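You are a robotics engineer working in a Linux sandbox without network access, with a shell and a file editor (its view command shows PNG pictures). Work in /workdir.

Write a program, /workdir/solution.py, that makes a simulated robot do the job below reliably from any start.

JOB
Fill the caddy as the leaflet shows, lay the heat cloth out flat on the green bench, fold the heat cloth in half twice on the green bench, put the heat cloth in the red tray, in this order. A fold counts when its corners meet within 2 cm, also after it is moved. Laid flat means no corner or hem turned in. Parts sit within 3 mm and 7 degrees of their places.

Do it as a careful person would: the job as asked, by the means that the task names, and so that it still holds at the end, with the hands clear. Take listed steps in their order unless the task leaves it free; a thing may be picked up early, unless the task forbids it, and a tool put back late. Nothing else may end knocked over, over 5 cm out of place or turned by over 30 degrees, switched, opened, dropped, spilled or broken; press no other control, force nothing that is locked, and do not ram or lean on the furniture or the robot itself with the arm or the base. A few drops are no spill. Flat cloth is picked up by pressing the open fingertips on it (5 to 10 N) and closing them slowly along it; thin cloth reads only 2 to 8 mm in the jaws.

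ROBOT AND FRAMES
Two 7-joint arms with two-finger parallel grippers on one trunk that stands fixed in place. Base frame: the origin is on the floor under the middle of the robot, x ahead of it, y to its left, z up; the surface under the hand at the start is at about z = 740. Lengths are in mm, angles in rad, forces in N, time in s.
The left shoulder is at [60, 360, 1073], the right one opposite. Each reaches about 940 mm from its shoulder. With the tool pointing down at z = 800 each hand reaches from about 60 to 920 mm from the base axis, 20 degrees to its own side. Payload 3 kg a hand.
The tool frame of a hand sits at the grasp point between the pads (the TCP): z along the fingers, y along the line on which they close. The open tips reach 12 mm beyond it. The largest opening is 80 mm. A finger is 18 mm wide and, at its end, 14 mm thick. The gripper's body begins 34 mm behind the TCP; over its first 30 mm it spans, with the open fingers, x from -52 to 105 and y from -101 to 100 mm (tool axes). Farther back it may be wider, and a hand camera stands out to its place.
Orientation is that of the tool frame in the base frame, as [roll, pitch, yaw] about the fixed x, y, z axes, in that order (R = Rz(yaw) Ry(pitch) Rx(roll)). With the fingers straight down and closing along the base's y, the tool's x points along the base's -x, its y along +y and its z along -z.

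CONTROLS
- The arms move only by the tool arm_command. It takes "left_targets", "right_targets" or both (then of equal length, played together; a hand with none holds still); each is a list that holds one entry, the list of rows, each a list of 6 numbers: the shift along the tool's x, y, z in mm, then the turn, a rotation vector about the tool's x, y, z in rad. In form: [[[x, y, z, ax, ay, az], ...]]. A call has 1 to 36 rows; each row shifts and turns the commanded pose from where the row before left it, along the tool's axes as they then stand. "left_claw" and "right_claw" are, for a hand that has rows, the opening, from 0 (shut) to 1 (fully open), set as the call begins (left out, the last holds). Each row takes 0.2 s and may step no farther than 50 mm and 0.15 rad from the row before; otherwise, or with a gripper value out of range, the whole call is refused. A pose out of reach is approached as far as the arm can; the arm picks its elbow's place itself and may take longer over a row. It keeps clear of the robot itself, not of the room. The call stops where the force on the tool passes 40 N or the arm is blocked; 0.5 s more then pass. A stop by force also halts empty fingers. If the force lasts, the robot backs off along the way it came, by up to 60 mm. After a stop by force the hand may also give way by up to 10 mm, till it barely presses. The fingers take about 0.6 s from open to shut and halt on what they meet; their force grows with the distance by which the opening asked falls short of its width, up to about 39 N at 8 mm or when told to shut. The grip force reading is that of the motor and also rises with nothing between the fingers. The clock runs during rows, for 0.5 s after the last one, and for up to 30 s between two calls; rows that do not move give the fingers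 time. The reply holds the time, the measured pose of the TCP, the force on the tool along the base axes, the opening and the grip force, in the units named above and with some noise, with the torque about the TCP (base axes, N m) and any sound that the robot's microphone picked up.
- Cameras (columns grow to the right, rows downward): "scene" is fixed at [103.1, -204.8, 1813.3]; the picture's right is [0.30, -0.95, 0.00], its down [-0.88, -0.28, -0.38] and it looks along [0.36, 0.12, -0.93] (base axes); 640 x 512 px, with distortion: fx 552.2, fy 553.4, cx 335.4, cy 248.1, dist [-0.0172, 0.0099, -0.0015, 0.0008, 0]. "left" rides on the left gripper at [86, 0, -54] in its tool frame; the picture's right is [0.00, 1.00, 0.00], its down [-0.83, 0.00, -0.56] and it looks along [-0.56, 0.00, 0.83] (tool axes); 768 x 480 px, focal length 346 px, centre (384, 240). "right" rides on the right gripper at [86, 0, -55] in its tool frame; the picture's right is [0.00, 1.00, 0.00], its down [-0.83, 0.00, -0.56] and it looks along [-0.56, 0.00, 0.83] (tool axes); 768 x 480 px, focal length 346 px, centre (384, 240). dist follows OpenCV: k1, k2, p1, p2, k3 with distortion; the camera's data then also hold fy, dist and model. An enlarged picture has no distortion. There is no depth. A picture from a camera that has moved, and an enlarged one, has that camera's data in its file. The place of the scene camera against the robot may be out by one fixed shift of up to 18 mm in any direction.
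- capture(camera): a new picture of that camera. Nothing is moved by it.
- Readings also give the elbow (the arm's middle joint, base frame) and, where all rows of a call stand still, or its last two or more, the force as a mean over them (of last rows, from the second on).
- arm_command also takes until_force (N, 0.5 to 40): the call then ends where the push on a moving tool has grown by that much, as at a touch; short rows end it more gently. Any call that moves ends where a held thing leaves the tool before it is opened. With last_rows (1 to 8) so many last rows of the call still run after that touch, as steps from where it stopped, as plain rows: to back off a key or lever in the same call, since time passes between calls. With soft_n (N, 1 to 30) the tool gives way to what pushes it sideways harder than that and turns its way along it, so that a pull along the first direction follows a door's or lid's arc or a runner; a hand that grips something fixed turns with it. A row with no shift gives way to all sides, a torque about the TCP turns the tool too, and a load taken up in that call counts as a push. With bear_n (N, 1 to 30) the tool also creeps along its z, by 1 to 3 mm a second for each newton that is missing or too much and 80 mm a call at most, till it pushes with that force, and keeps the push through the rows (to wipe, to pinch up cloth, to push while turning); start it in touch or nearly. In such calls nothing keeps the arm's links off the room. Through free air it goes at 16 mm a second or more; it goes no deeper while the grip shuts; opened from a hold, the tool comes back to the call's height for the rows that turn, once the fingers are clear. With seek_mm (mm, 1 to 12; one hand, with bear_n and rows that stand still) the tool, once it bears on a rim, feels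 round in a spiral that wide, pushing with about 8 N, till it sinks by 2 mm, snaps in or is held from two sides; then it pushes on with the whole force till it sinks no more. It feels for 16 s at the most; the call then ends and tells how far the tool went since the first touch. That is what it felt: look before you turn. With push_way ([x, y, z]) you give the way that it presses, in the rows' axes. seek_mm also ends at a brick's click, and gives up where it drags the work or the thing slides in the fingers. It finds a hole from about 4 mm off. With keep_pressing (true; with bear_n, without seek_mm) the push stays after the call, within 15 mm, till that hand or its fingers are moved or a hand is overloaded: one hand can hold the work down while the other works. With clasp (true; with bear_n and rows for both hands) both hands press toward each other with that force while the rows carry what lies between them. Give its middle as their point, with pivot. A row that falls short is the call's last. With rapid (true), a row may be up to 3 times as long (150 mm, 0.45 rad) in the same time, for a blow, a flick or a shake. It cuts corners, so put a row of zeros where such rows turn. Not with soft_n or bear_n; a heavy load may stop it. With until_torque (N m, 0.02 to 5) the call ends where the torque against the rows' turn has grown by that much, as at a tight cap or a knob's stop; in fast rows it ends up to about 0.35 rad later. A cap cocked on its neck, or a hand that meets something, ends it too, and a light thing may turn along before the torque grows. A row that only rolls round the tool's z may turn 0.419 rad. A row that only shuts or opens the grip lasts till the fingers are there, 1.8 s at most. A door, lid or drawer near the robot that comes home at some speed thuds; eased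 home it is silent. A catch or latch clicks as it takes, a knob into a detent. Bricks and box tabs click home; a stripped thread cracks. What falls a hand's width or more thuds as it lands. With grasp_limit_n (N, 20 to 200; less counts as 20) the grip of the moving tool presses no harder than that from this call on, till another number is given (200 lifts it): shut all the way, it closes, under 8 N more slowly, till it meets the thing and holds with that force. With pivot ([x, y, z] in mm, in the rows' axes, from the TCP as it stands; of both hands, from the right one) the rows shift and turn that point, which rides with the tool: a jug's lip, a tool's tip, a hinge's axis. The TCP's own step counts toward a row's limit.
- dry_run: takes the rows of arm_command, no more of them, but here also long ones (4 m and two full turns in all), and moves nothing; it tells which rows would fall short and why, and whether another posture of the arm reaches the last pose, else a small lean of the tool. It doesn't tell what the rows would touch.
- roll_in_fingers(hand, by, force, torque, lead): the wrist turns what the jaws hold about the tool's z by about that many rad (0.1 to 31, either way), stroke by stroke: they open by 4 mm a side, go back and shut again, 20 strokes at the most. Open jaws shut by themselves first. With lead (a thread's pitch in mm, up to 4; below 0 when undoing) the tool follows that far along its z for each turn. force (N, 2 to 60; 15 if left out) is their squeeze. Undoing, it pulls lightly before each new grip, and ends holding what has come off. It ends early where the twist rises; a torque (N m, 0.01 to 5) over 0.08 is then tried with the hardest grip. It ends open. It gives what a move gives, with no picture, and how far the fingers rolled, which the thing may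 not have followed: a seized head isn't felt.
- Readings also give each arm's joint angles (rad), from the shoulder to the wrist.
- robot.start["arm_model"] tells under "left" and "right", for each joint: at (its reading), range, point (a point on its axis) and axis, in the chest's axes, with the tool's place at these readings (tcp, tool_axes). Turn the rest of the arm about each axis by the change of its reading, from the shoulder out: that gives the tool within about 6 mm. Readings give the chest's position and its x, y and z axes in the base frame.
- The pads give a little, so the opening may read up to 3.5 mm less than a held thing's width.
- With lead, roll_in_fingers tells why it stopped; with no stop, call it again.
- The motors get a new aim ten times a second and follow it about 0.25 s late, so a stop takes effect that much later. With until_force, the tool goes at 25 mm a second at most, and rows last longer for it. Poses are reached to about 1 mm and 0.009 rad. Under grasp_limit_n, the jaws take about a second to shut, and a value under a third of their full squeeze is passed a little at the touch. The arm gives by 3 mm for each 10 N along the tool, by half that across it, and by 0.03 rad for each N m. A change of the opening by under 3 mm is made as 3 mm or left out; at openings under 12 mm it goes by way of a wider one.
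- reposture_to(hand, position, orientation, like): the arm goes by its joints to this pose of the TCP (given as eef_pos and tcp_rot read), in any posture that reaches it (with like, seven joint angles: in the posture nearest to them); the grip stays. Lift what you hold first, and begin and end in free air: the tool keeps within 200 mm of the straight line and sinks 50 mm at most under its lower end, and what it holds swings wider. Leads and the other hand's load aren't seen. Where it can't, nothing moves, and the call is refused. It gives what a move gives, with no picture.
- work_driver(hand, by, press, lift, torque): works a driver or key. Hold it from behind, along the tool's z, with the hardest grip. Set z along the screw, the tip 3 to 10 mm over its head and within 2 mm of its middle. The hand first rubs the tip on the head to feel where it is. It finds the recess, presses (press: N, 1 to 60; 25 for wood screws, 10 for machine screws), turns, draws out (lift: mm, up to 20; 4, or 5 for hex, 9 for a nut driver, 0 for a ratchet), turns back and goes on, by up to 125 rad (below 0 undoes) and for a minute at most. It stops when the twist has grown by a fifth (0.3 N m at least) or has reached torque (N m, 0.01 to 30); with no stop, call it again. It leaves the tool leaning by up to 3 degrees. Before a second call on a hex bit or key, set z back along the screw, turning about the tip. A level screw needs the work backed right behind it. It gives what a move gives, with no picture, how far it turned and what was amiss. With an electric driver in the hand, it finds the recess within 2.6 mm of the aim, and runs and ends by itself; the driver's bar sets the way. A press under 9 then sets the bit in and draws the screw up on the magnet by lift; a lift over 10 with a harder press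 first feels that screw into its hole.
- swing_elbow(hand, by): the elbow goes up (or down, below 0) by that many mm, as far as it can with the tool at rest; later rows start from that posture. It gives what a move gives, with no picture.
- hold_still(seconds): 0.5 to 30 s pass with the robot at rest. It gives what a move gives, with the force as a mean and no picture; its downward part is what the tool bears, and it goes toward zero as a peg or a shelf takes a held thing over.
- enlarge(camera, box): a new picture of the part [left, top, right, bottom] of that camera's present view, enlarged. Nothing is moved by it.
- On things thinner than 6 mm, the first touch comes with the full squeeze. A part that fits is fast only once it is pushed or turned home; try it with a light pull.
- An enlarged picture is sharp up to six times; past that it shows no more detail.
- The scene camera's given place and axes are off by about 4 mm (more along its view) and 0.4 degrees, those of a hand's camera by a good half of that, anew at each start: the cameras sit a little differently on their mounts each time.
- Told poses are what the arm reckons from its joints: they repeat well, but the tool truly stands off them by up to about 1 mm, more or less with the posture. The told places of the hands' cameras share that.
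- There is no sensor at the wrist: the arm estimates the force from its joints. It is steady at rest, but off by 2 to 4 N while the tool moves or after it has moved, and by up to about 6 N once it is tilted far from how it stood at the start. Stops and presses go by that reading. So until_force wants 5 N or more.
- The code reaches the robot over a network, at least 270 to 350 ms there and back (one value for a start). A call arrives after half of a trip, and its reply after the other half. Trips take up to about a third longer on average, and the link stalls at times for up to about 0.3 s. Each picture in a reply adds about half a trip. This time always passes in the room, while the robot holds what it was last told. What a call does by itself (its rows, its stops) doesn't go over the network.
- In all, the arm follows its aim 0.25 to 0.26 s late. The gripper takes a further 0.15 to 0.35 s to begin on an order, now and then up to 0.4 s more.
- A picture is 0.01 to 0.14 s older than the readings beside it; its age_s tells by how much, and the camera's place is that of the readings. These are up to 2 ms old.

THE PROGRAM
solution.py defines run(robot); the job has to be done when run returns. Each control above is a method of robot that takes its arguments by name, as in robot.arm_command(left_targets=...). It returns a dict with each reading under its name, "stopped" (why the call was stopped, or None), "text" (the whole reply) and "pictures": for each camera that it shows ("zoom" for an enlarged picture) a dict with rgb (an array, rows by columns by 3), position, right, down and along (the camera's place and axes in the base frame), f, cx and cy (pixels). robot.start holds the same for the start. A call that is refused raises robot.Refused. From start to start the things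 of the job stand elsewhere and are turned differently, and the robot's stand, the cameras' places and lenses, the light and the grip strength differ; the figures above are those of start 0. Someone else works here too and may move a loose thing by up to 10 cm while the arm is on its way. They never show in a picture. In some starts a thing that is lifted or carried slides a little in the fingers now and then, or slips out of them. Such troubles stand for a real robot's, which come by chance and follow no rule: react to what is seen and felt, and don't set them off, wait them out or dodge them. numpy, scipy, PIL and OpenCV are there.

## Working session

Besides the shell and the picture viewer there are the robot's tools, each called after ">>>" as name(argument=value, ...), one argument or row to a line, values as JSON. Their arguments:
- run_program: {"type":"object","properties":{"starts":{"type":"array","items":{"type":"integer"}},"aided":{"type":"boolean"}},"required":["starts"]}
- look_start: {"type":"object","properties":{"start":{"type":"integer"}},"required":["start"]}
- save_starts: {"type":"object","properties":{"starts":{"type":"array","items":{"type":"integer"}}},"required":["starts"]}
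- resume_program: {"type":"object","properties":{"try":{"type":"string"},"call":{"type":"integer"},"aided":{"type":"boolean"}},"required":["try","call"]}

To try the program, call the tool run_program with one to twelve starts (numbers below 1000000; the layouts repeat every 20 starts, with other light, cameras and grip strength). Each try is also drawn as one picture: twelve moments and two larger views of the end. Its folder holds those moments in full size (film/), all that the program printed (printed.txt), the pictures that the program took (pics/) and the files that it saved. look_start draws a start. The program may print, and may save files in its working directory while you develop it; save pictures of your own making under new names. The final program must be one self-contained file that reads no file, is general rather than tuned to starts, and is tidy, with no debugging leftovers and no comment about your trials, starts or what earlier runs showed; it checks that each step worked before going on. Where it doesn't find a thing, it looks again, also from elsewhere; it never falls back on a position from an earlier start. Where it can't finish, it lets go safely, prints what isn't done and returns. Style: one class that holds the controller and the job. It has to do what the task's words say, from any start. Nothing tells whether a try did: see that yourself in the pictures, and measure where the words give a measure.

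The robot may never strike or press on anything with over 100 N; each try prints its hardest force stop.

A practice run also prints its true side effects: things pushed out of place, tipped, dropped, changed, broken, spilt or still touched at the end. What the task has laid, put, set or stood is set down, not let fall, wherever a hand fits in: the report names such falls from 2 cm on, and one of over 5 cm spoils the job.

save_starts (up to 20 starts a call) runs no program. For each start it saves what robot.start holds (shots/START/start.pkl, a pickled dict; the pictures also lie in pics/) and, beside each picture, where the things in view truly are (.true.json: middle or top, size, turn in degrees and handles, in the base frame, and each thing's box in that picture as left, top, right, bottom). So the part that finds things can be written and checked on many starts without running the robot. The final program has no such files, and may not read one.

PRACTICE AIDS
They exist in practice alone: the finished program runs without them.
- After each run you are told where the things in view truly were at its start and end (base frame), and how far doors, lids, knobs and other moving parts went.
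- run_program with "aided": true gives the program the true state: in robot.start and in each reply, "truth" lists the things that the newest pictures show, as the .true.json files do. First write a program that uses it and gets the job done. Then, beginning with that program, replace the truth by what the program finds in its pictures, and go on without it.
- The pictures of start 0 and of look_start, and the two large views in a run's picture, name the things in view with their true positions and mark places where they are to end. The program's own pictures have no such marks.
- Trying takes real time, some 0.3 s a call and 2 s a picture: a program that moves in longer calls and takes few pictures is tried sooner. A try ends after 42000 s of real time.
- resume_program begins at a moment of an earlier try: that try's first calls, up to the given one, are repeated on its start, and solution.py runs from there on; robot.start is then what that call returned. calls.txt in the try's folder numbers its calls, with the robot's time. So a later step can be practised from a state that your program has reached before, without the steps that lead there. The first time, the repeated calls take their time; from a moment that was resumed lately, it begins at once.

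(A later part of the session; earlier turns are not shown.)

```bash
cd /workdir; cat src/60_cloth.py; cat dev/run_slant.py; cat dev/run_all.py
```

```text
    # ------------------------------------------------------------ handling the cloth

    def free_room(self, cells):
        """How far places are from the things on the bench and from its edge."""
        return np.minimum(self.room_at(cells), -gap(self.bench, cells))

    def spot_cloth(self):
        """The rough place of the cloth, from wide views."""
        cells = grid((150, -700), (1000, 700), 5)
        views = [self.look_from(place, 1230) for place in ((520, 150), (520, -80))]
        for view, thing in product(views, self.things()):
            hide(view, thing)
        mask = largest(heap(views, cells) & (gap(self.bench, cells) < -10))
        return cells[mask].mean(0) if mask.any() else self.tray[:2]

    def see_tray(self):
        """Measure the tray's place again, with the right camera."""
        views = [self.look_from(self.tray[:2] + shift, 1230, hand='right') for shift in ((30, 250), (30, 0))]
        self.cameras['right'].cast = views[0].cast = views[1].cast = colour_cast(views)
        self.tray = find_tray(views, find_bench(views))

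    def align_camera(self, hand):
        """Correct the place of a hand's camera, by looking down at the bench both ways round."""
        place = (SHOULDERS[hand][:2] + (420, 0)) * (1, 0.45)
        yaw = bearing(place - SHOULDERS[hand][:2])
        views = [self.look_from(place, 1230, 34, yaw + turn, hand=hand) for turn in (90, -90)]
        shift = mounting_shift(views, grid(place - 300, place + 300, 1.5))
        self.note('aligned', hand, shift)
        self.cameras[hand].error[:2] += shift

    def viewer(self, place):
        """The hand whose camera looks best at a place."""
        return 'left' if norm(place - self.tray[:2]) > 170 else 'right'

    def see_cloth(self, place):
        """The cloth from three places above it. Follows it if it is not where it was expected."""
        for _ in range(4):
            hand = self.viewer(place)
            yaw = LOOKING[hand]
            views = [self.look_from(place + turned(offset, yaw), 1230, pitch, yaw, at(place, BENCH), 255, hand)
                     for *offset, pitch in ((150, -115, 46), (150, 115, 46), (20, 0, 34))]
            for view, thing in product(views, self.things()):
                hide(view, thing)
            cells = grid(place - 260, place + 260, 1.25)
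            cloth = find_cloth(views, cells, gap(self.bench, cells) < -3)
            self.note('cloth', cloth and (cloth.centre, cloth.share))
            if cloth is None:
                place = self.spot_cloth()
                continue
            cloth.views = views
            middle = (cloth.outline.min(0) + cloth.outline.max(0)) / 2
            if norm(middle - place) < 20 or norm(cloth.outline - place).max() < 250:
                break
            place = middle
        if cloth is None:
            raise Unfinished('the cloth was not found')
        return cloth

    def has_cloth(self, hand):
        return 0.9 < self.width(hand) < 13

    def approach(self, plans):
        """Bring the open hands over the pinches of the first plan that the arms can follow.

        Gives that plan, with the hands' way back.
        """
        for hand in SHOULDERS:
            self.park(hand)
        for plan in plans:
            paths = {hand: self.way(hand, self.pose(hand), raised(pose, 880), 960) for hand, pose in plan.poses.items()}
            rows, onward = self.steps(paths, 40), getattr(plan, 'paths', plan.poses)
            if hands_apart(rows) and self.can_follow(
                    {hand: np.vstack([paths[hand], pose, onward[hand]]) for hand, pose in plan.poses.items()}):
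                plan.back = dict(zip(paths, self.steps(paths, 48)[::-1].swapaxes(0, 1)))
                if self.move(paths, opening={hand: pinch.opening for hand, pinch in plan.pinches.items()}, rest=1):
                    return plan
                for hand in SHOULDERS:
                    self.park(hand)
        return None

    def touch(self, poses, heights):
        """Lower hands over the cloth's heights to their poses on the bench, the last bit slowly."""
        def above(rises):
            return {hand: [pose + (0, 0, rise, 0, 0, 0) for rise in rises(hand)] for hand, pose in poses.items()}

        if not self.move(above(lambda hand: [8 + heights[hand]]), step=15):
            return False
        self.move(above(lambda hand: [4, 2.8, 1.8, 0.8, 0, -0.6, -1.2]), step=4, until_force=25)
        return True

    def pinch(self, poses, heights, force=7):
        """Raise a ridge of cloth between the pressed fingertips, ease off and shut them on it.

        Gives the hands that then hold it.
        """
        if not self.touch(poses, heights):
            return []
        self.grip(poses, None, rows=3, bear_n=force)
        pressed = {hand: self.pose(hand) for hand in poses}
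        self.grip(poses, np.clip(0.42 * min(map(self.width, poses)), 14, 20), rows=2, bear_n=force)
        rise = 2.0 if self.readings['stopped'] else 2 + 0.3 * force  # a stop takes the give out of the arms
        self.move({hand: pose + (0, 0, rise, 0, 0, 0) for hand, pose in pressed.items()}, step=4, rest=2)
        self.shut(poses)
        return [hand for hand in poses if self.has_cloth(hand)]

    def shut(self, hands):
        """Shut the fingers. Those that halt with little force get a new start."""
        for last in (False, False, True):
            self.grip(hands, 0, rows=2)
            self.note('pinch', [(h, self.pose(h)[2].round(1), self.width(h), self.readings[h + '_finger_force']) for h in hands])
            hands = [hand for hand in hands if self.readings[hand + '_finger_force'] < 9]
            if last or not hands:
                break
            self.grip(hands, 13, rows=2)

    def undo_pinch(self, poses, opening):
        """Open the fingers and lift them a little. A ridge that they held is drawn flat again."""
        holding = {hand: pose for hand, pose in poses.items() if self.has_cloth(hand)}
        if holding:
            self.grip(holding, 14, rows=2)
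            self.touch(holding, dict.fromkeys(holding, 0))
            self.grip(holding, None, rows=3, bear_n=7)
            self.grip(holding, opening, rows=2, bear_n=7)
        self.move({hand: self.pose(hand) + (0, 0, 20, 0, 0, 0) for hand in poses}, step=6)
        self.grip(poses, opening, rows=3)

    def release(self, hands, opening=36):
        """Let go of the cloth and rise from it slowly."""
        self.grip(hands, opening, rows=2)
        self.rise(hands)

    def rise(self, hands):
        self.move({hand: [self.pose(hand) + (0, 0, 15, 0, 0, 0)] for hand in hands}, step=5)
        self.move({hand: [raised(self.pose(hand), 900)] for hand in hands}, step=22)

    def lift_cloth(self, paths):
        """Lift the cloth along the paths, slowly at first. False if it was lost or the way was barred."""
        return (self.move({hand: path[0] for hand, path in paths.items()}, step=22)
                and self.move({hand: path[1:] for hand, path in paths.items()}, rest=1)
                and all(map(self.has_cloth, paths)))

    def lay_with_both(self, way, flip):
        """Stretch the cloth that hangs from both hands, and lay it on the work square along a way (1 or -1)."""
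        def swing(place, height, span):
            return swinging_paths(self.poses(), [(*place, height, turn, span)])

        middle, turn = self.square[:2], self.square[2]
        loose = self.move(swing(middle, HANG, CLOTH - 2 * INSET + 8), step=2.5, until_force=6)
        span = station_of(self.poses())[4] - (0 if loose else 12)
        self.note('taut', span, [(self.width(h), self.force(h)) for h in SHOULDERS])
        if not all(map(self.has_cloth, SHOULDERS)):
            return
        hem = across(heading(turn)) * np.linspace(-CLOTH / 2, CLOTH / 2, 11)[:, None]
        for side, reach, aside in product((way, -way), range(125 if flip else 147, 0, -12), (0, -20)):
            ahead = heading(turn) * side
            end = placed((reach * side, aside), self.square)
            run = next((run for run in range(380, 330, -10) if self.room_at(end - ahead * run + hem).min() > 5), 330)
            start = swing(end - ahead * run, HANG - 15, span)
            paths = {hand: laying_path(hand, pose[:2], pose[3], -ahead * run, 1075, self.obstacles(), pose[4] * (span < 260))
                     for hand, pose in facing((*end, 900, turn, span)).items()}
            if all(path is not None for path in paths.values()) and self.can_follow(
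                    {hand: np.vstack([start[hand], path]) for hand, path in paths.items()}):
                self.note('lay', side, reach, run, aside)
                if self.move(start, step=30):
                    self.lay(paths)
                return

    def lay(self, paths):
        """Let the hanging cloth come to rest at the start of the paths, lay it down along them, and let go."""
        if (self.move({hand: path[0] for hand, path in paths.items()}, step=30, rest=3)
                and self.move({hand: path[1:-1] for hand, path in paths.items()})):
            self.move({hand: path[-1] for hand, path in paths.items()}, step=10)
            self.note('laid', [self.width(h) for h in paths])
            self.release(list(paths))

    def lay_with_one(self, hand):
        """Lift the cloth by one point and lay it across the work square. If that fails, let it sink there."""
        self.park(OTHER[hand])
        self.lift_cloth(lifting_paths({hand: self.pose(hand)}, self.square))
        middle, angles = self.square[:2], self.square[2] + np.array([45, -45, 20, -20, 0]) * (1 if hand == 'left' else -1)
        paths = (laying_path(hand, middle + heading(angle) * reach, angle, -400 * heading(angle), 1200, self.obstacles())
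                 for reach in range(190, 0, -30) for angle in angles)
        for path in islice((path for path in paths if path is not None and self.can_follow({hand: path})), 1):
            self.lay({hand: path})
        if self.has_cloth(hand):
            self.note('SINK')
            self.travel(hand, air_pose(hand, middle, BENCH + 50, self.pose(hand)[3]), 1000)
            self.release([hand])

    def put_cloth_down(self):
        """If the cloth is still held, lay it out with one hand."""
        holding = list(filter(self.has_cloth, SHOULDERS))
        if holding:
            self.grip(holding, 0, rows=2)
            self.grip([OTHER[holding[-1]]], 50, rows=2)
            self.lay_with_one(holding[-1])

    def rub(self, cloth, spots, way):
        """Lead shut fingertips along a track over the cloth."""
        plan = self.approach(rubbing_plans(cloth, spots, way, self.obstacles()))
        if plan is None:
            return
        self.show(cloth, plan, 'rub')
        if self.touch(plan.poses, dict.fromkeys(plan.poses, 4)):
            self.move({plan.hand: plan.track}, step=4, until_force=25)
            self.note('rubstop', self.readings['stopped'])
        self.rise(plan.poses)
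        self.move(plan.back)
        self.note('rubbed', self.truth())

    def relay(self, cloth, holds, flip=False):
        """Take the cloth by one or two of its holds and lay it out, turned over if asked.

        Gives the pinches by which it was held, or None if it was left as it lay, since one missed.
        """
        for hold in holds:
            hold.worth *= 0.6 ** sum(norm(hold.place - spot) < 45 for spot in self.avoided)
            hold.vain = cloth.share < 0.7 and any(norm(hold.place - spot) < 55 for spot in self.released)
        plan = self.approach(spreading_plans(cloth, holds, self.square, self.obstacles()))
        if plan is None:
            raise Unfinished('the cloth is out of reach')
        self.show(cloth, plan, ('FLIP ' if flip else '') + ' '.join(f'{p.kind[:2]}{p.worth:.1f}' for h, p in sorted(plan.pinches.items())))
        self.note('kinds', {hand: pinch.kind for hand, pinch in plan.pinches.items()})
        hands = self.pinch(plan.poses, {hand: 0.6 * height_near(cloth, pose[:2], 25) for hand, pose in plan.poses.items()})
        if len(hands) < len(plan.poses) and not (hands and len(self.avoided) > 3):
            self.avoided += [pinch.place for hand, pinch in plan.pinches.items() if hand not in hands]
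            self.undo_pinch(plan.poses, 36)
            self.rise(plan.poses)
            self.move(plan.back)
            return None
        if len(hands) == 2 and self.lift_cloth(plan.paths):
            *middle, _, angle, _ = station_of(plan.poses)
            self.lay_with_both(1 if ((middle - cloth.centre) @ heading(angle) > 0) != flip else -1, flip)
        self.put_cloth_down()
        self.released = [self.pose(hand)[:2] for hand in hands]
        self.avoided = [self.pose(hand)[:2] for hand in hands if plan.pinches[hand].kind == 'hem']
        return plan.pinches

    def unfold(self, place, spread):
        """Open a fold that went wrong and lies at a pose, by the top layer.

        It is taken farthest from the crease, or at most a spread nearer.
        """
        self.make_room()
        cloth = self.see_cloth(place[:2])
        holds = find_holds(cloth, deep=True)
        depths = [hold.place @ heading(place[2]) + 15 * (hold.angle > 125) for hold in holds]
        with suppress(Unfinished):
            self.relay(cloth, [hold for hold, depth in zip(holds, depths) if depth < min(depths) + spread])

    def spread_cloth(self):
        """Lay the cloth out and rub it smooth till it lies flat.

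        It is held by ever better holds, and at last by two corners. Where that opens nothing, two layers may
        have been held, and the next holds are deep. A flaw is pressed and stroked in turn. What stays after that
        is turned in underneath; for that the cloth is laid the other side up.
        """
        def tries(flaw):
            return [old for old in rubbed if norm(flaw.place - old.place) < 30 and flaw.way @ old.way > 0.3
                    and max(flaw.lack, flaw.height) > 0.7 * max(old.lack, old.height)]

        place, rubbed, hung, share, flip = self.spot_cloth(), [], 0, 0, False
        for _ in range(80):
            cloth = self.see_cloth(place)
            place, flaws = cloth.centre, find_flaws(cloth)
            self.note('flaws', is_flat(cloth), [(f.place.round(), round(f.lack), round(f.height), round(f.thickness), 'T' * bool(f.tent), len(tries(f))) for f in flaws])
            lack = max((flaw.lack for flaw in flaws), default=0)
            nearly = cloth.share > 0.8 and lack < 75
            flat = is_flat(cloth) and lack < 13 and all(flaw.height < 25 for flaw in flaws)
            due = [flaw for flaw in flaws if len(tries(flaw)) < (1 if flat or flaw.lack < 5 else 3 if flaw.height > 11 else 2)]
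            if nearly and due and len(rubbed) < 12 and (hung or lack < 20):
                flaw = min(due, key=lambda flaw: len(tries(flaw)))
                flaw.stroked = not tries(flaw)[-1].stroked if tries(flaw) else flip or not flaw.tent
                self.rub(cloth, stroking(flaw) if flaw.stroked else pressing(flaw), flaw.way)
                rubbed.append(flaw)
            elif flat:
                self.show(cloth, None, 'FLAT')
                return cloth
            else:
                flip = nearly and hung > 0 and (hung > 1 or lack < 30 or max(flaws, key=lambda flaw: flaw.lack).height < 12)
                deep = abs(cloth.share - share) < 0.04 and share < 0.7
                pinches = self.relay(cloth, find_holds(cloth, deep), flip)
                if pinches:
                    wide = len(pinches) == 2 and norm(pinches['left'].place - pinches['right'].place) > 265
                    place, rubbed, hung = self.square[:2], [], 1 if flip else hung + (wide and not deep or nearly)
                    share = 0 if deep else cloth.share
        raise Unfinished('the cloth could not be laid flat')
LIMIT = 1150
_see = Job.see_cloth
def _limited(self, place):
    if self.readings['t'] > LIMIT + getattr(self, 'grace', 0): raise Unfinished('dev time limit')
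    return _see(self, place)
Job.see_cloth = _limited
_fs = Job.fold_and_stow
def _graced(self, cloth):
    self.grace = 900; r = _fs(self, cloth); self.grace = 0; return r
Job.fold_and_stow = _graced
def body(job):
    try:
        job.fill_caddy(); save_state(job); job.note('CADDY DONE')
        job.tidy_cloth(); job.note('ALL DONE')
    finally: job.clear_hands()
def run(robot): guarded(Job(Spy(robot)), body)

N = int(os.getcwd().split('start')[-1]) if 'start' in os.getcwd() else 0
def _slants(self, narrow):
    self.draws = 0; S = [110, 60, 160, 110, 60, 160, 110, 60, 160] if narrow else [0, 60, 110, 0, 60, 110, 0, 60, 110]
    return S[N % 3:][:7]
Job.slants = _slants
Job.enough = lambda self, ragged: self.draws >= 4 and getattr(self, 'D2', 0) < 17
LIMIT = 1500
_see = Job.see_cloth
def _limited(self, place):
    if self.readings['t'] > LIMIT + getattr(self, 'grace', 0): raise Unfinished('dev time limit')
    return _see(self, place)
Job.see_cloth = _limited
_fs = Job.fold_and_stow
def _graced(self, cloth):
    self.grace = 500; r = _fs(self, cloth); self.grace = 0; return r
Job.fold_and_stow = _graced
def body(job):
    try:
        job.fill_caddy(); save_state(job); job.note('CADDY DONE')
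        job.tidy_cloth(); job.note('ALL DONE')
    finally: job.clear_hands()
def run(robot): guarded(Job(Spy(robot)), body)
```

```bash
cd /workdir; cat src/35_cloth_plans.py
```

```text
# ---------------------------------------------------------------- planning for the cloth
# A pinch has a place, an opening, and the direction along which it raises a ridge of cloth.

FINGERTIP = np.array([0.0, 0.0, 12.0])
HANG = 1120.0   # height from which the cloth hangs free
INSET = 15.0    # how far from a side of the cloth the fingers take it
STAND = 160.0   # x of the front of the robot's own stand


def hem_pinch(cloth, hold, side):
    """The pinch that takes a hold by its hem ahead (side 1) or back (-1). It is worth more on flat cloth.

    One fingertip stands on the bench, and the other draws the hem up against it.
    """
    hem = hold.hems[int(side < 0)]
    inward = across(hem) * side
    place = hold.place + hem * (hold.angle < 125) * (INSET + max(90 - hold.angle, 0) / 3)
    edge = (cloth.outline - place) @ np.transpose([hem, inward])
    place = place + inward * (15 + 22 * hold.deep + edge[(np.abs(edge) < (11, 6)).all(1), 1].min(initial=0))
    under = place + grid((-7, -7), (8, 30), 7).reshape(-1, 2) @ [hem, inward]
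    heights = np.where(value_at(cloth, cloth.mask, under) > 0.5, value_at(cloth, cloth.heights, under), 25)
    return Record(place=place, along=bearing(hem), opening=39, roll=0.0 if hold.deep else 2.0 * side, kind='corner' if hold.angle < 125 else 'hem',
                  worth=hold.worth * np.interp(np.percentile(heights, 70), (5, 12, 25), (1, 0.7, 0.3)))


def hand_points(pose):
    """Points on the bulky parts of a hand."""
    body = [(x, y, -z) for x in (-27, 27) for y in range(-100, 101, 25) for z in (35, 100)]
    rest = [(x, 0, -z) for x in (-52, 106) for z in (48, 100)] + [(*point, -180) for point in ring(58, 12)[0]]
    return pose[:3] + orientation(pose).apply(body + rest)


def hands_apart(rows):
    """Whether the hands keep clear of each other in each row of their poses."""
    return all(clearance(one, 80, hand_points(other))[0] > 18 for row in rows for one, other in combinations(row, 2))


def bench_poses(hand, place, yaw, roll, opening, points, liked=0.0):
    """The poses with the fingertips on the bench that are in reach and clear, with their costs.

    The best, with room and near the pitch that is liked, come first.
    """
    poses = np.array([
        pose_with(FINGERTIP, at(place, BENCH + np.abs(np.sin(np.radians([pitch, roll]))) @ (9, opening / 2 + 12)),
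                  tool_pose(place, 0, yaw, pitch, roll)) for pitch in (0, -8, 8, -16, 16, -24, 24, 32)])
    poses = poses[np.maximum(strain(hand, poses), strain(hand, raised(poses, 900))) < 0]
    rooms = clearance(poses, opening, points[norm(points[:, :2] - place) < 300], closing=True) if len(poses) else []
    return sorted(((pose, 0.25 * abs(pose[4] - liked) + 0.7 * max(15 - room, 0))
                   for pose, room in zip(poses, rooms) if room > 5), key=lambda each: each[1])


def bench_pose(*arguments):
    """The best of these poses, or None, with its cost."""
    return next(iter(bench_poses(*arguments)), (None, np.inf))


def air_pose(hand, place, height, yaw, wish=(0, 0)):
    """A pose in the air, with its pitch and roll as near to a wish as the arm's reach allows."""
    leans = sorted(product(range(-40, 41, 10), repeat=2), key=lambda lean: np.hypot(*lean))
    poses = np.array([tool_pose(place, height, yaw, *np.add(wish, lean)) for lean in leans])
    return poses[np.maximum(strain(hand, poses), 0).argmin()]


def room_along(path, opening, points):
    """How near the hand comes to any of the points on its way through the poses."""
    return clearance(np.linspace(path[:-1], path[1:], 8).reshape(-1, 6), opening, points).min()


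def laying_path(hand, place, yaw, back, height, points, pitch=0.0):
    """The slanting way on which a hand lays hanging cloth down at a place, or None if it has no room."""
    for end, _ in bench_poses(hand, place, yaw, 0, 40, points, pitch):
        path = np.array([air_pose(hand, place + back * share, 765 + (height - 765) * share, yaw, end[4:])
                         for share in (1, 0.75, 0.5, 0.25)]
                        + [end + np.r_[10 * unit(back), 13, 0, 0, 0], end + (0, 0, 5, 0, 0, 0)])
        if room_along(np.vstack([path, raised(end, 900)]), 36, points) > 10:
            return path
    return None


def facing(station):
    """The poses of hands that face each other at a station: (x, y, height, direction, distance).

    When they are close together, their wrists lean apart.
    """
    x, y, height, angle, span = station
    lean = (np.interp(span, (170, 260), (-12, 0)), 0)
    return {hand: air_pose(hand, (x, y) - heading(angle + yaw) * span / 2, height, angle + yaw, lean)
            for hand, yaw in OUTWARD.items()}


def station_of(poses):
    left, right = poses['left'], poses['right']
    return np.r_[(left + right)[:3] / 2, wrap(bearing(left - right) - 90), norm((left - right)[:2])]


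def swinging_paths(poses, stations):
    """The ways of both hands from their poses through stations. They come to face each other by the first."""
    stations = np.vstack([station_of(poses), stations])
    paths = {hand: [pose] for hand, pose in poses.items()}
    for index, (start, end) in enumerate(zip(stations, stations[1:])):
        count = int(max(norm(end[:3] - start[:3]) / 90, abs(end[3] - start[3]) / 15)) + 1
        for share in np.arange(1, count + 1) / count:
            for hand, pose in facing(start + (end - start) * share).items():
                if index == 0:
                    pose[3:] += (1 - share) * (poses[hand] - facing(start)[hand])[3:]
                paths[hand].append(pose)
    return {hand: np.array(path) for hand, path in paths.items()}


def lifting_paths(poses, square):
    """The ways on which one or both hands lift the cloth from their pinches, till it hangs over the work square."""
    poses = {hand: raised(pose, max(pose[2], 860)) for hand, pose in poses.items()}
    if len(poses) == 1:
        return {hand: np.array([pose, air_pose(hand, (pose[:2] + square[:2]) / 2, 1100, pose[3]),
                                air_pose(hand, square[:2], 1200, square[2])]) for hand, pose in poses.items()}
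    *middle, _, angle, span = station_of(poses)
    span = min(span, max(span - 20, 150))
    return swinging_paths(poses, [(*(middle + square[:2]) / 2, 1050, angle, span), (*square[:2], HANG, square[2], span)])


def pinch_plans(pinches, points):
    """Ways to make one or two pinches, best first: the pose of each hand, its pinch, and a cost."""
    plans = []
    for hands in (['left', 'right'], ['right', 'left']):
        held = dict(zip(hands, pinches))
        if len(held) == 2 and unit(held['left'].place - held['right'].place)[1] < -0.1:
            continue
        options = []
        for hand, pinch in held.items():
            other = held.get(OTHER[hand])
            line = bearing(other.place - pinch.place) if other else pinch.along
            natural = OUTWARD[hand] + wrap(line - OUTWARD[hand]) + wrap(pinch.along - line)
            options.append([
                [(pose, cost + 0.08 * abs(turn) * bool(other) + 4 * (wrap(line - OUTWARD[hand] + 20) / 90) ** 2)
                 for pose, cost in bench_poses(hand, pinch.place, natural + turn, pinch.roll * (-1 if turn else 1),
                                               pinch.opening, points)] for turn in (0, -180, 180)])
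        for leans in product(*options):
            for choice in sorted(product(*leans), key=lambda choice: sum(cost for _, cost in choice)):
                poses, costs = zip(*choice)
                if len(poses) == 1 or clearance(poses[0], 80, hand_points(poses[1]))[0] > 20:
                    plans.append(Record(poses=dict(zip(hands, poses)), pinches=held, cost=sum(costs)))
                    break
    return sorted(plans, key=lambda plan: plan.cost)


def spreading_plans(cloth, holds, square, points):
    """Ways to take the cloth by two holds that seem to be on one hem, or else by one hold, best first."""
    firsts, seconds = ([(hold, hem_pinch(cloth, hold, side)) for hold in holds] for side in (1, -1))
    choices = [(pinch.worth - 1, [pinch]) for _, pinch in firsts + seconds]
    for (first, one), (second, other) in product(firsts, seconds):
        hem, span = (second.along - first.along) % (2.0 * len(cloth.outline)), norm(second.place - first.place)
        if hem < CLOTH + 50 and norm(other.place - one.place) > 135:
            choices.append((one.worth + other.worth + np.interp(hem / span, (1.3, 1.8), (0.8, 0)) - (first.vain and second.vain)
                            + np.interp(span, (150, 230, 305, 318, 342, 360), (0, 0.2, 0.25, 0.45, 0.45, -0.4)), [one, other]))
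    choices.sort(key=lambda choice: -choice[0])
    for first in range(0, len(choices), 8):
        plans = [(plan.cost - 70 * worth, plan) for worth, pinches in choices[first:first + 8]
                 for plan in pinch_plans(pinches, points)[:3]]
        for _, plan in sorted(plans, key=lambda each: each[0])[:6]:
            yield Record(**vars(plan), paths=lifting_paths(plan.poses, square))


def pat(ahead, rise):
    """Stations (ahead, rise) at which shut fingertips come down gently to a rise and stay there a while."""
    return [(ahead, rise + more) for more in (2, 1.1, 0.4, 0, 0, 0)]


def track(place, way, stations):
    """The points, with their heights over the bench, of stations (ahead, rise) from a place on."""
    return np.array([np.r_[place + way * ahead, rise] for ahead, rise in stations])


def stroking(flaw):
    """The track of shut fingertips that opens what is turned in on top: a light stroke that lingers on its crease."""
    creases = [spot for spot in (-24, -15, -6, 3, 12) if min(flaw.lack, 20) - 30 < spot < flaw.lack - 3]
    pats = [station for spot in creases for station in pat(spot, 1.4) + [(spot, 3.4)]]
    return track(flaw.place, flaw.way, [(-flaw.lack - 30, 3.4)] + pats + [(flaw.lack + 14, 3.4)])


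def pressing(flaw):
    """The track of shut fingertips that draws out a tent or a pleat, which would roll under if stroked.

    The ridge of a tent is first pressed inward and down.
    """
    if flaw.lack >= 20:
        return track(flaw.place, flaw.way, [(-20, 12)] + pat(-20, 0.5) + [(min(flaw.lack, 40) - 18, 0.5)])
    ridge, height = min(1.2 * flaw.lack - 18, 0), max(flaw.height, 8)
    return track(flaw.place, flaw.way, [(ridge, height + 6), (ridge - 1, height), (0.3 * ridge - 12, 0.55 * height)]
                 + pat(-17, 0.7) + [(flaw.lack * share - 17, 0.9) for share in (0.25, 0.5, 0.75, 1, 1, 1)])


def rubbing_plans(cloth, spots, way, points):
    """Ways to lead shut fingertips along a track, best first. Where it can, the other hand pins an open cloth."""
    inside = cloth.cells[grown(cloth.mask, -20)]
    pins = [(inside[norm(inside - spots[0, :2] + turned(way, turn) * distance).argmin()], abs(turn) / 5)
            for turn, distance in product((0, -35, 35), (170, 230)) if cloth.share > 0.7]
    plans = []
    for pin, cost in pins + [(None, 100)]:
        tips = [Record(place=spot, along=bearing(way * side), opening=0, roll=0.0, kind='rub')
                for spot, side in ((spots[-1, :2], -1), (pin, 1)) if spot is not None]
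        for plan in pinch_plans(tips, points)[:3]:
            plan.hand, *others = plan.poses
            plan.track = plan.poses[plan.hand] + np.pad(spots - at(spots[-1], 0), ((0, 0), (0, 3)))
            start = plan.poses[plan.hand] = plan.track[0] + (0, 0, 1.2, 0, 0, 0)
            plan.cost += cost
            if clearance(start, 0, points)[0] > 5 and all(
                    clearance(start, 0, hand_points(plan.poses[other]))[0] > 20 for other in others):
                plans.append(plan)
    return sorted(plans, key=lambda plan: plan.cost)


def halving_paths(poses, place):
    """Each hand's way to lift the cloth, lay it at a pose, and press the new crease forward and flat.

    The way down is shallow at first, so that the hems trail, and then drags the layers no more.
    """
    stations = [(-240, 196), (-240, 171), (-82, 110), (-38, 60), (-7, 20), (0, 7),
                (2, 26), (4, 18), (11, 13), (16, 8), (19, 2), (19, 2), (19, 2), (19, 9)]
    left, right = poses['left'], poses['right']
    middle, turn = (left + right)[:2] / 2, wrap(place[2] + 90 - bearing(left - right), 180)
    return {hand: np.array([pose + (0, 0, 196, 0, 0, 0)] + [
        np.r_[placed((65 + ahead, 0), place) + turned(pose[:2] - middle, turn), pose[2:] + (rise, turn, 0, 0)]
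        for ahead, rise in stations]) for hand, pose in poses.items()}


def ridge_pinch(middle, inward):
    """The pinch that raises a ridge square to a hem."""
    return Record(place=middle + inward * INSET, along=bearing(inward), kind='fold', opening=45, roll=0.0)


def halving_plans(middles, room_at, points):
    """Ways to pinch both ends of a middle line of the flat cloth and lay it folded at a place, best first."""
    area = np.vstack([ring(1.0, 40, square=True)[0], (0, 0)]) * (CLOTH / 4 + 45, CLOTH / 2) - (45, 0)
    plans = [plan for ends in (middles[::2], middles[1::2])
             for plan in pinch_plans([ridge_pinch(end, unit(other - end)) for end, other in (ends, ends[::-1])], points)]
    for plan in sorted(plans, key=lambda plan: plan.cost):
        facing_angle = bearing(plan.poses['left'] - plan.poses['right']) - 90
        angles = facing_angle + np.add.outer((0, -20, 20, -45, 45, -70, 70, 90), (0, 180)).ravel()
        ways = ((place, halving_paths(plan.poses, place)) for place in resting_places(room_at, area, angles, (500, -70)))
        free = ((place, paths) for place, paths in ways if all(
            strain(hand, path).max() < 0 and room_along(path[2:7], 40, points) > 10 for hand, path in paths.items()))
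        for place, paths in islice(free, 4):
            turn = wrap(place[2] - facing_angle, 180)
            yield Record(**vars(plan), place=place, paths=paths, turn=turn, below=place[2] - turn)


def drawing_tracks(front, narrow, tray, room_at):
    """Tracks (x, y, rise, turn) that draw a hanging cloth up over the bench's front edge, best first.

    Where the gap between bench and stand is narrow, they sway on the way down, so that no layer stays on an edge.
    They go on across the bench, and turn right till the cloth that trails behind points at the tray.
    """
    start, skew, radius, tracks = max(front - 60, (front + STAND) / 2), -55, 183, []
    sways = np.multiply((30, 30, 10, -30, 10, -20, 20, -20, 20, -20, 15, 0), narrow)
    descent = [*zip(start + sways, (265, 228, 204, 194, 175, 160, 145, 130, 115, 100, 80, 31)),
               (start + 15, 16), (front + 20, 16), (front + 140, 16)]
    for (beside, turn), run in product(((400, 70), (370, 70), (345, 65), (330, 60), (315, 55), (300, 50)), (325, 295, 265)):
        lane, turns = tray[1] + beside, np.linspace(0, -turn, 8)
        arc = (front + run, lane) + radius * across(heading(skew + turns) - heading(skew))
        track = np.vstack([[(x, lane, rise, 0) for x, rise in descent],
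                           np.column_stack([arc, 16 + 0 * turns, turns]), np.r_[arc[-1] + heading(-turn) * 12, 12, -turn]])
        room = room_at(grid((front + 40, lane), (front + 260, lane + 125), 20)).min()
        tracks.append((max(10 - room, 0) - 0.05 * beside - 0.5 * turn - 0.3 * run, track))
    return sorted(tracks, key=lambda each: each[0])


def slanted(path, aside):
    """The right hand's way along such a track, changed so that it comes over the edge from so far to the right.

    With the new crease ahead, the outer layer is drawn taut and forms no pleat.
    """
    paths = np.repeat(path[None], 17, 0)
    paths[:, :14, 1] -= aside
    paths[:, :15, 1] += np.linspace(0, aside, 17)[:, None]
    return paths[np.argmin([max(strain('right', each).max(), 0) for each in paths])]


def drawing(track, yaw, side, lean):
    """The poses of a hand along a track, those that then bend up a fin, and those that lift the cloth again instead.

    The new crease faces a twist to the left of the way. The hand turns to that, which bends its held end up.
    """
    end, angle, twist = track[-1, :2], track[-1, 3], 45 * side * np.sin(np.radians(yaw))
    lay = np.array([pose_with(FINGERTIP, at(place, BENCH + rise), tool_pose(place, 0, yaw + turn, (45 - lean) * side))
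                    for *place, rise, turn in track])
    bend = np.array([pose_with(FINGERTIP, at(end + heading(angle + twist) * ahead, BENCH + rise),
                               lay[-1] + np.r_[0, 0, 0, twist, -45 * side, 0] * share)
                     for ahead, rise, share in ((0, 11.4, 0.25), (0, 10.4, 0.5), (0, 9.4, 0.75), (0, 8.4, 1), (-3, 7.4, 1))])
    relift = lay[-1] + [np.r_[heading(angle) * -60, 118, 0, 0, 0], np.r_[heading(angle) * -150, 253, 0, 0, 0]]
    return Record(lay=lay, bend=bend, relift=relift, twist=twist, place=np.r_[end - heading(angle) * 88, angle])


def quartering_plans(middle, inward, tracks, narrow, points):
    """Ways for the right hand to take a halved cloth by the middle of its crease and lead it along a track, best first.

    The hand begins with a lean away from the cloth, and turns by 45 degrees as it rises. So the cloth hangs flat,
    folded again, with all its corners lowest. Drawn over an edge, its layers stay taut and do not shift on each other.
    """
    spot, plans = middle + inward * 17, []
    for lean, side, turns in product((22, 11, 33, 0), (1, -1), (-360, 0, 360)):
        pinch = pose_with(FINGERTIP, at(spot, BENCH + 3.4), tool_pose(spot, 0, bearing(inward * side) + turns, -lean * side))
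        lift = pinch + [np.r_[inward * 30, 120, 0, 10 * side, 0], np.r_[inward * 140, 265, 0, 45 * side, 0]]
        if strain('right', np.vstack([pinch, raised(pinch, 900), lift])).max() > 0 or clearance(pinch, 42, points)[0] < 8:
            continue
        for (cost, track), yaw in product(tracks, (-90, 90)):
            way = drawing(track, yaw, side, lean)
            path = np.vstack([lift, way.lay, way.bend])
            slack = -strain('right', np.vstack([pinch, path, way.relift])).max()
            cost += abs(yaw - pinch[3]) / 20 + 2 * abs(lean - 22) - min(slack, 60) / 2 - way.twist * (1 if narrow else 0.1)
            if slack > 0:
                plans.append(Record(**vars(way), lift=lift, poses={'right': pinch}, paths={'right': path}, cost=cost,
                                    pinches={'right': Record(place=spot, along=bearing(inward), opening=42)}))
    return (plan for plan in sorted(plans, key=lambda plan: plan.cost)
            if room_along(np.vstack([plan.lay[12:], plan.bend[1::3], plan.relift]), 30, points) > 10)


def stowing_path(grip, angle, tray):
    """The way on which a hand draws the folded cloth, whose diagonal has an angle, square into the tray.

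    The cloth trails like a cart, and the hand turns with it. It never hangs, so its layers stay together.
    """
    knots = np.repeat(grip[:2] + grid((-240, -240), (241, 241), 20).reshape(-1, 2), 4, 0)
    corners = tray[2] + np.resize([-135, -45, 45, 135], len(knots))
    shares = np.linspace(0, 1, 21)[:, None, None]
    points = (1 - shares) ** 2 * grip[:2] + 2 * shares * (1 - shares) * knots + shares ** 2 * (tray[:2] + heading(corners) * 80)
    steps, turns, skews = np.diff(points, axis=0), [0 * corners], []
    for step in steps:
        skews.append(wrap(bearing(step.T) - angle - turns[-1]))
        turns.append(turns[-1] + np.degrees(np.sin(np.radians(skews[-1])) * norm(step) / 150))
    rises = np.minimum(3 + norm(points - grip[:2]), 60)
    paths = grip + np.dstack([points - grip[:2], rises, turns, 0 * points])
    costs = (np.abs(wrap(angle + turns[-1] - corners)) + 0.15 * np.abs(skews).max(0) + 0.02 * norm(steps).sum(0)
             + np.maximum(strain('right', paths.reshape(-1, 6)), 0).reshape(rises.shape).max(0))
    path = paths[1:, costs.argmin()]
    return np.vstack([path, path[-1] + np.r_[heading(corners[costs.argmin()]) * 22, -54, 0, 0, 0]])


def stowing_plans(foot, outward, angle, tray):
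    """Ways for the right hand to take the folded cloth by a fin, and to draw it into the tray, best first."""
    plans = []
    for turn in range(-450, 451, 180):
        grip = tool_pose(foot, BENCH + 17.5, bearing(outward) + turn)
        start, path = grip + np.r_[outward * 12, -1.5, 0, 0, 0], stowing_path(grip, angle, tray)
        if clearance(start, 36, tray_points(tray))[0] > 2:
            plans.append(Record(poses={'right': start}, paths={'right': path}, grip=grip,
                                pinches={'right': Record(place=foot, along=bearing(outward) + 90, opening=36)},
                                cost=strain('right', path).max() + 0.3 * np.abs(path[:, 3] - 45).max()))
    return sorted(plans, key=lambda plan: plan.cost)[:2]


def resting_places(room_at, area, angles, wish):
    """Poses near a wish at which the points of an area have room, best first; early angles are liked better."""
    centres = grid((310, -330), (800, 200), 20).reshape(-1, 2)
    found = []
    for rank, angle in enumerate(angles):
        room = room_at(centres[:, None] + turned(area, angle)).min(1)
        costs = 0.1 * norm(centres - wish) + 2 * rank + np.interp(room, (-200, 15, 35, 70), (700, 40, 8, 0))
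        found += [(cost, np.append(centre, angle)) for cost, centre in zip(costs, centres)]
    return [pose for _, pose in sorted(found, key=lambda each: each[0])[:250]]


def work_square(room_at, points):
    """The pose at which the spread cloth has most room while both hands reach its corners."""
    centres = grid((330, -330), (800, 200), 10).reshape(-1, 2)
    area = np.vstack([ring(1.0, 56, square=True)[0], grid((-1, -1), (1.1, 1.1), 0.4).reshape(-1, 2)]) * CLOTH / 2
    spots = {hand: np.array([(-1, y), (1, y)]) * (CLOTH / 2 - INSET) for hand, y in (('left', 1), ('right', -1))}
    found = []
    for angle in range(-30, 31, 5):
        room = room_at(centres[:, None] + turned(area, angle)).min(1)
        cost = 0.2 * abs(angle) + np.interp(room, (-200, 15, 35, 70), (700, 25, 5, 0))
        for hand, corners in spots.items():
            level = norm(centres[:, None] + turned(corners, angle) - SHOULDERS[hand][:2])
            cost += 0.15 * np.maximum(level.max(1) - 680, 0) + 0.15 * np.maximum(350 - level.min(1), 0)
        found += [(cost[index], np.append(centres[index], angle)) for index in np.argsort(cost)[:40]]

    def full_cost(candidate):
        cost, pose = candidate
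        return cost + sum(min(bench_pose(hand, place, OUTWARD[hand] + pose[2], 0, 40, points)[1], 40)
                          for hand, corners in spots.items() for place in placed(corners, pose))

    return min(sorted(found, key=lambda candidate: candidate[0])[:200], key=full_cost)[1]
```

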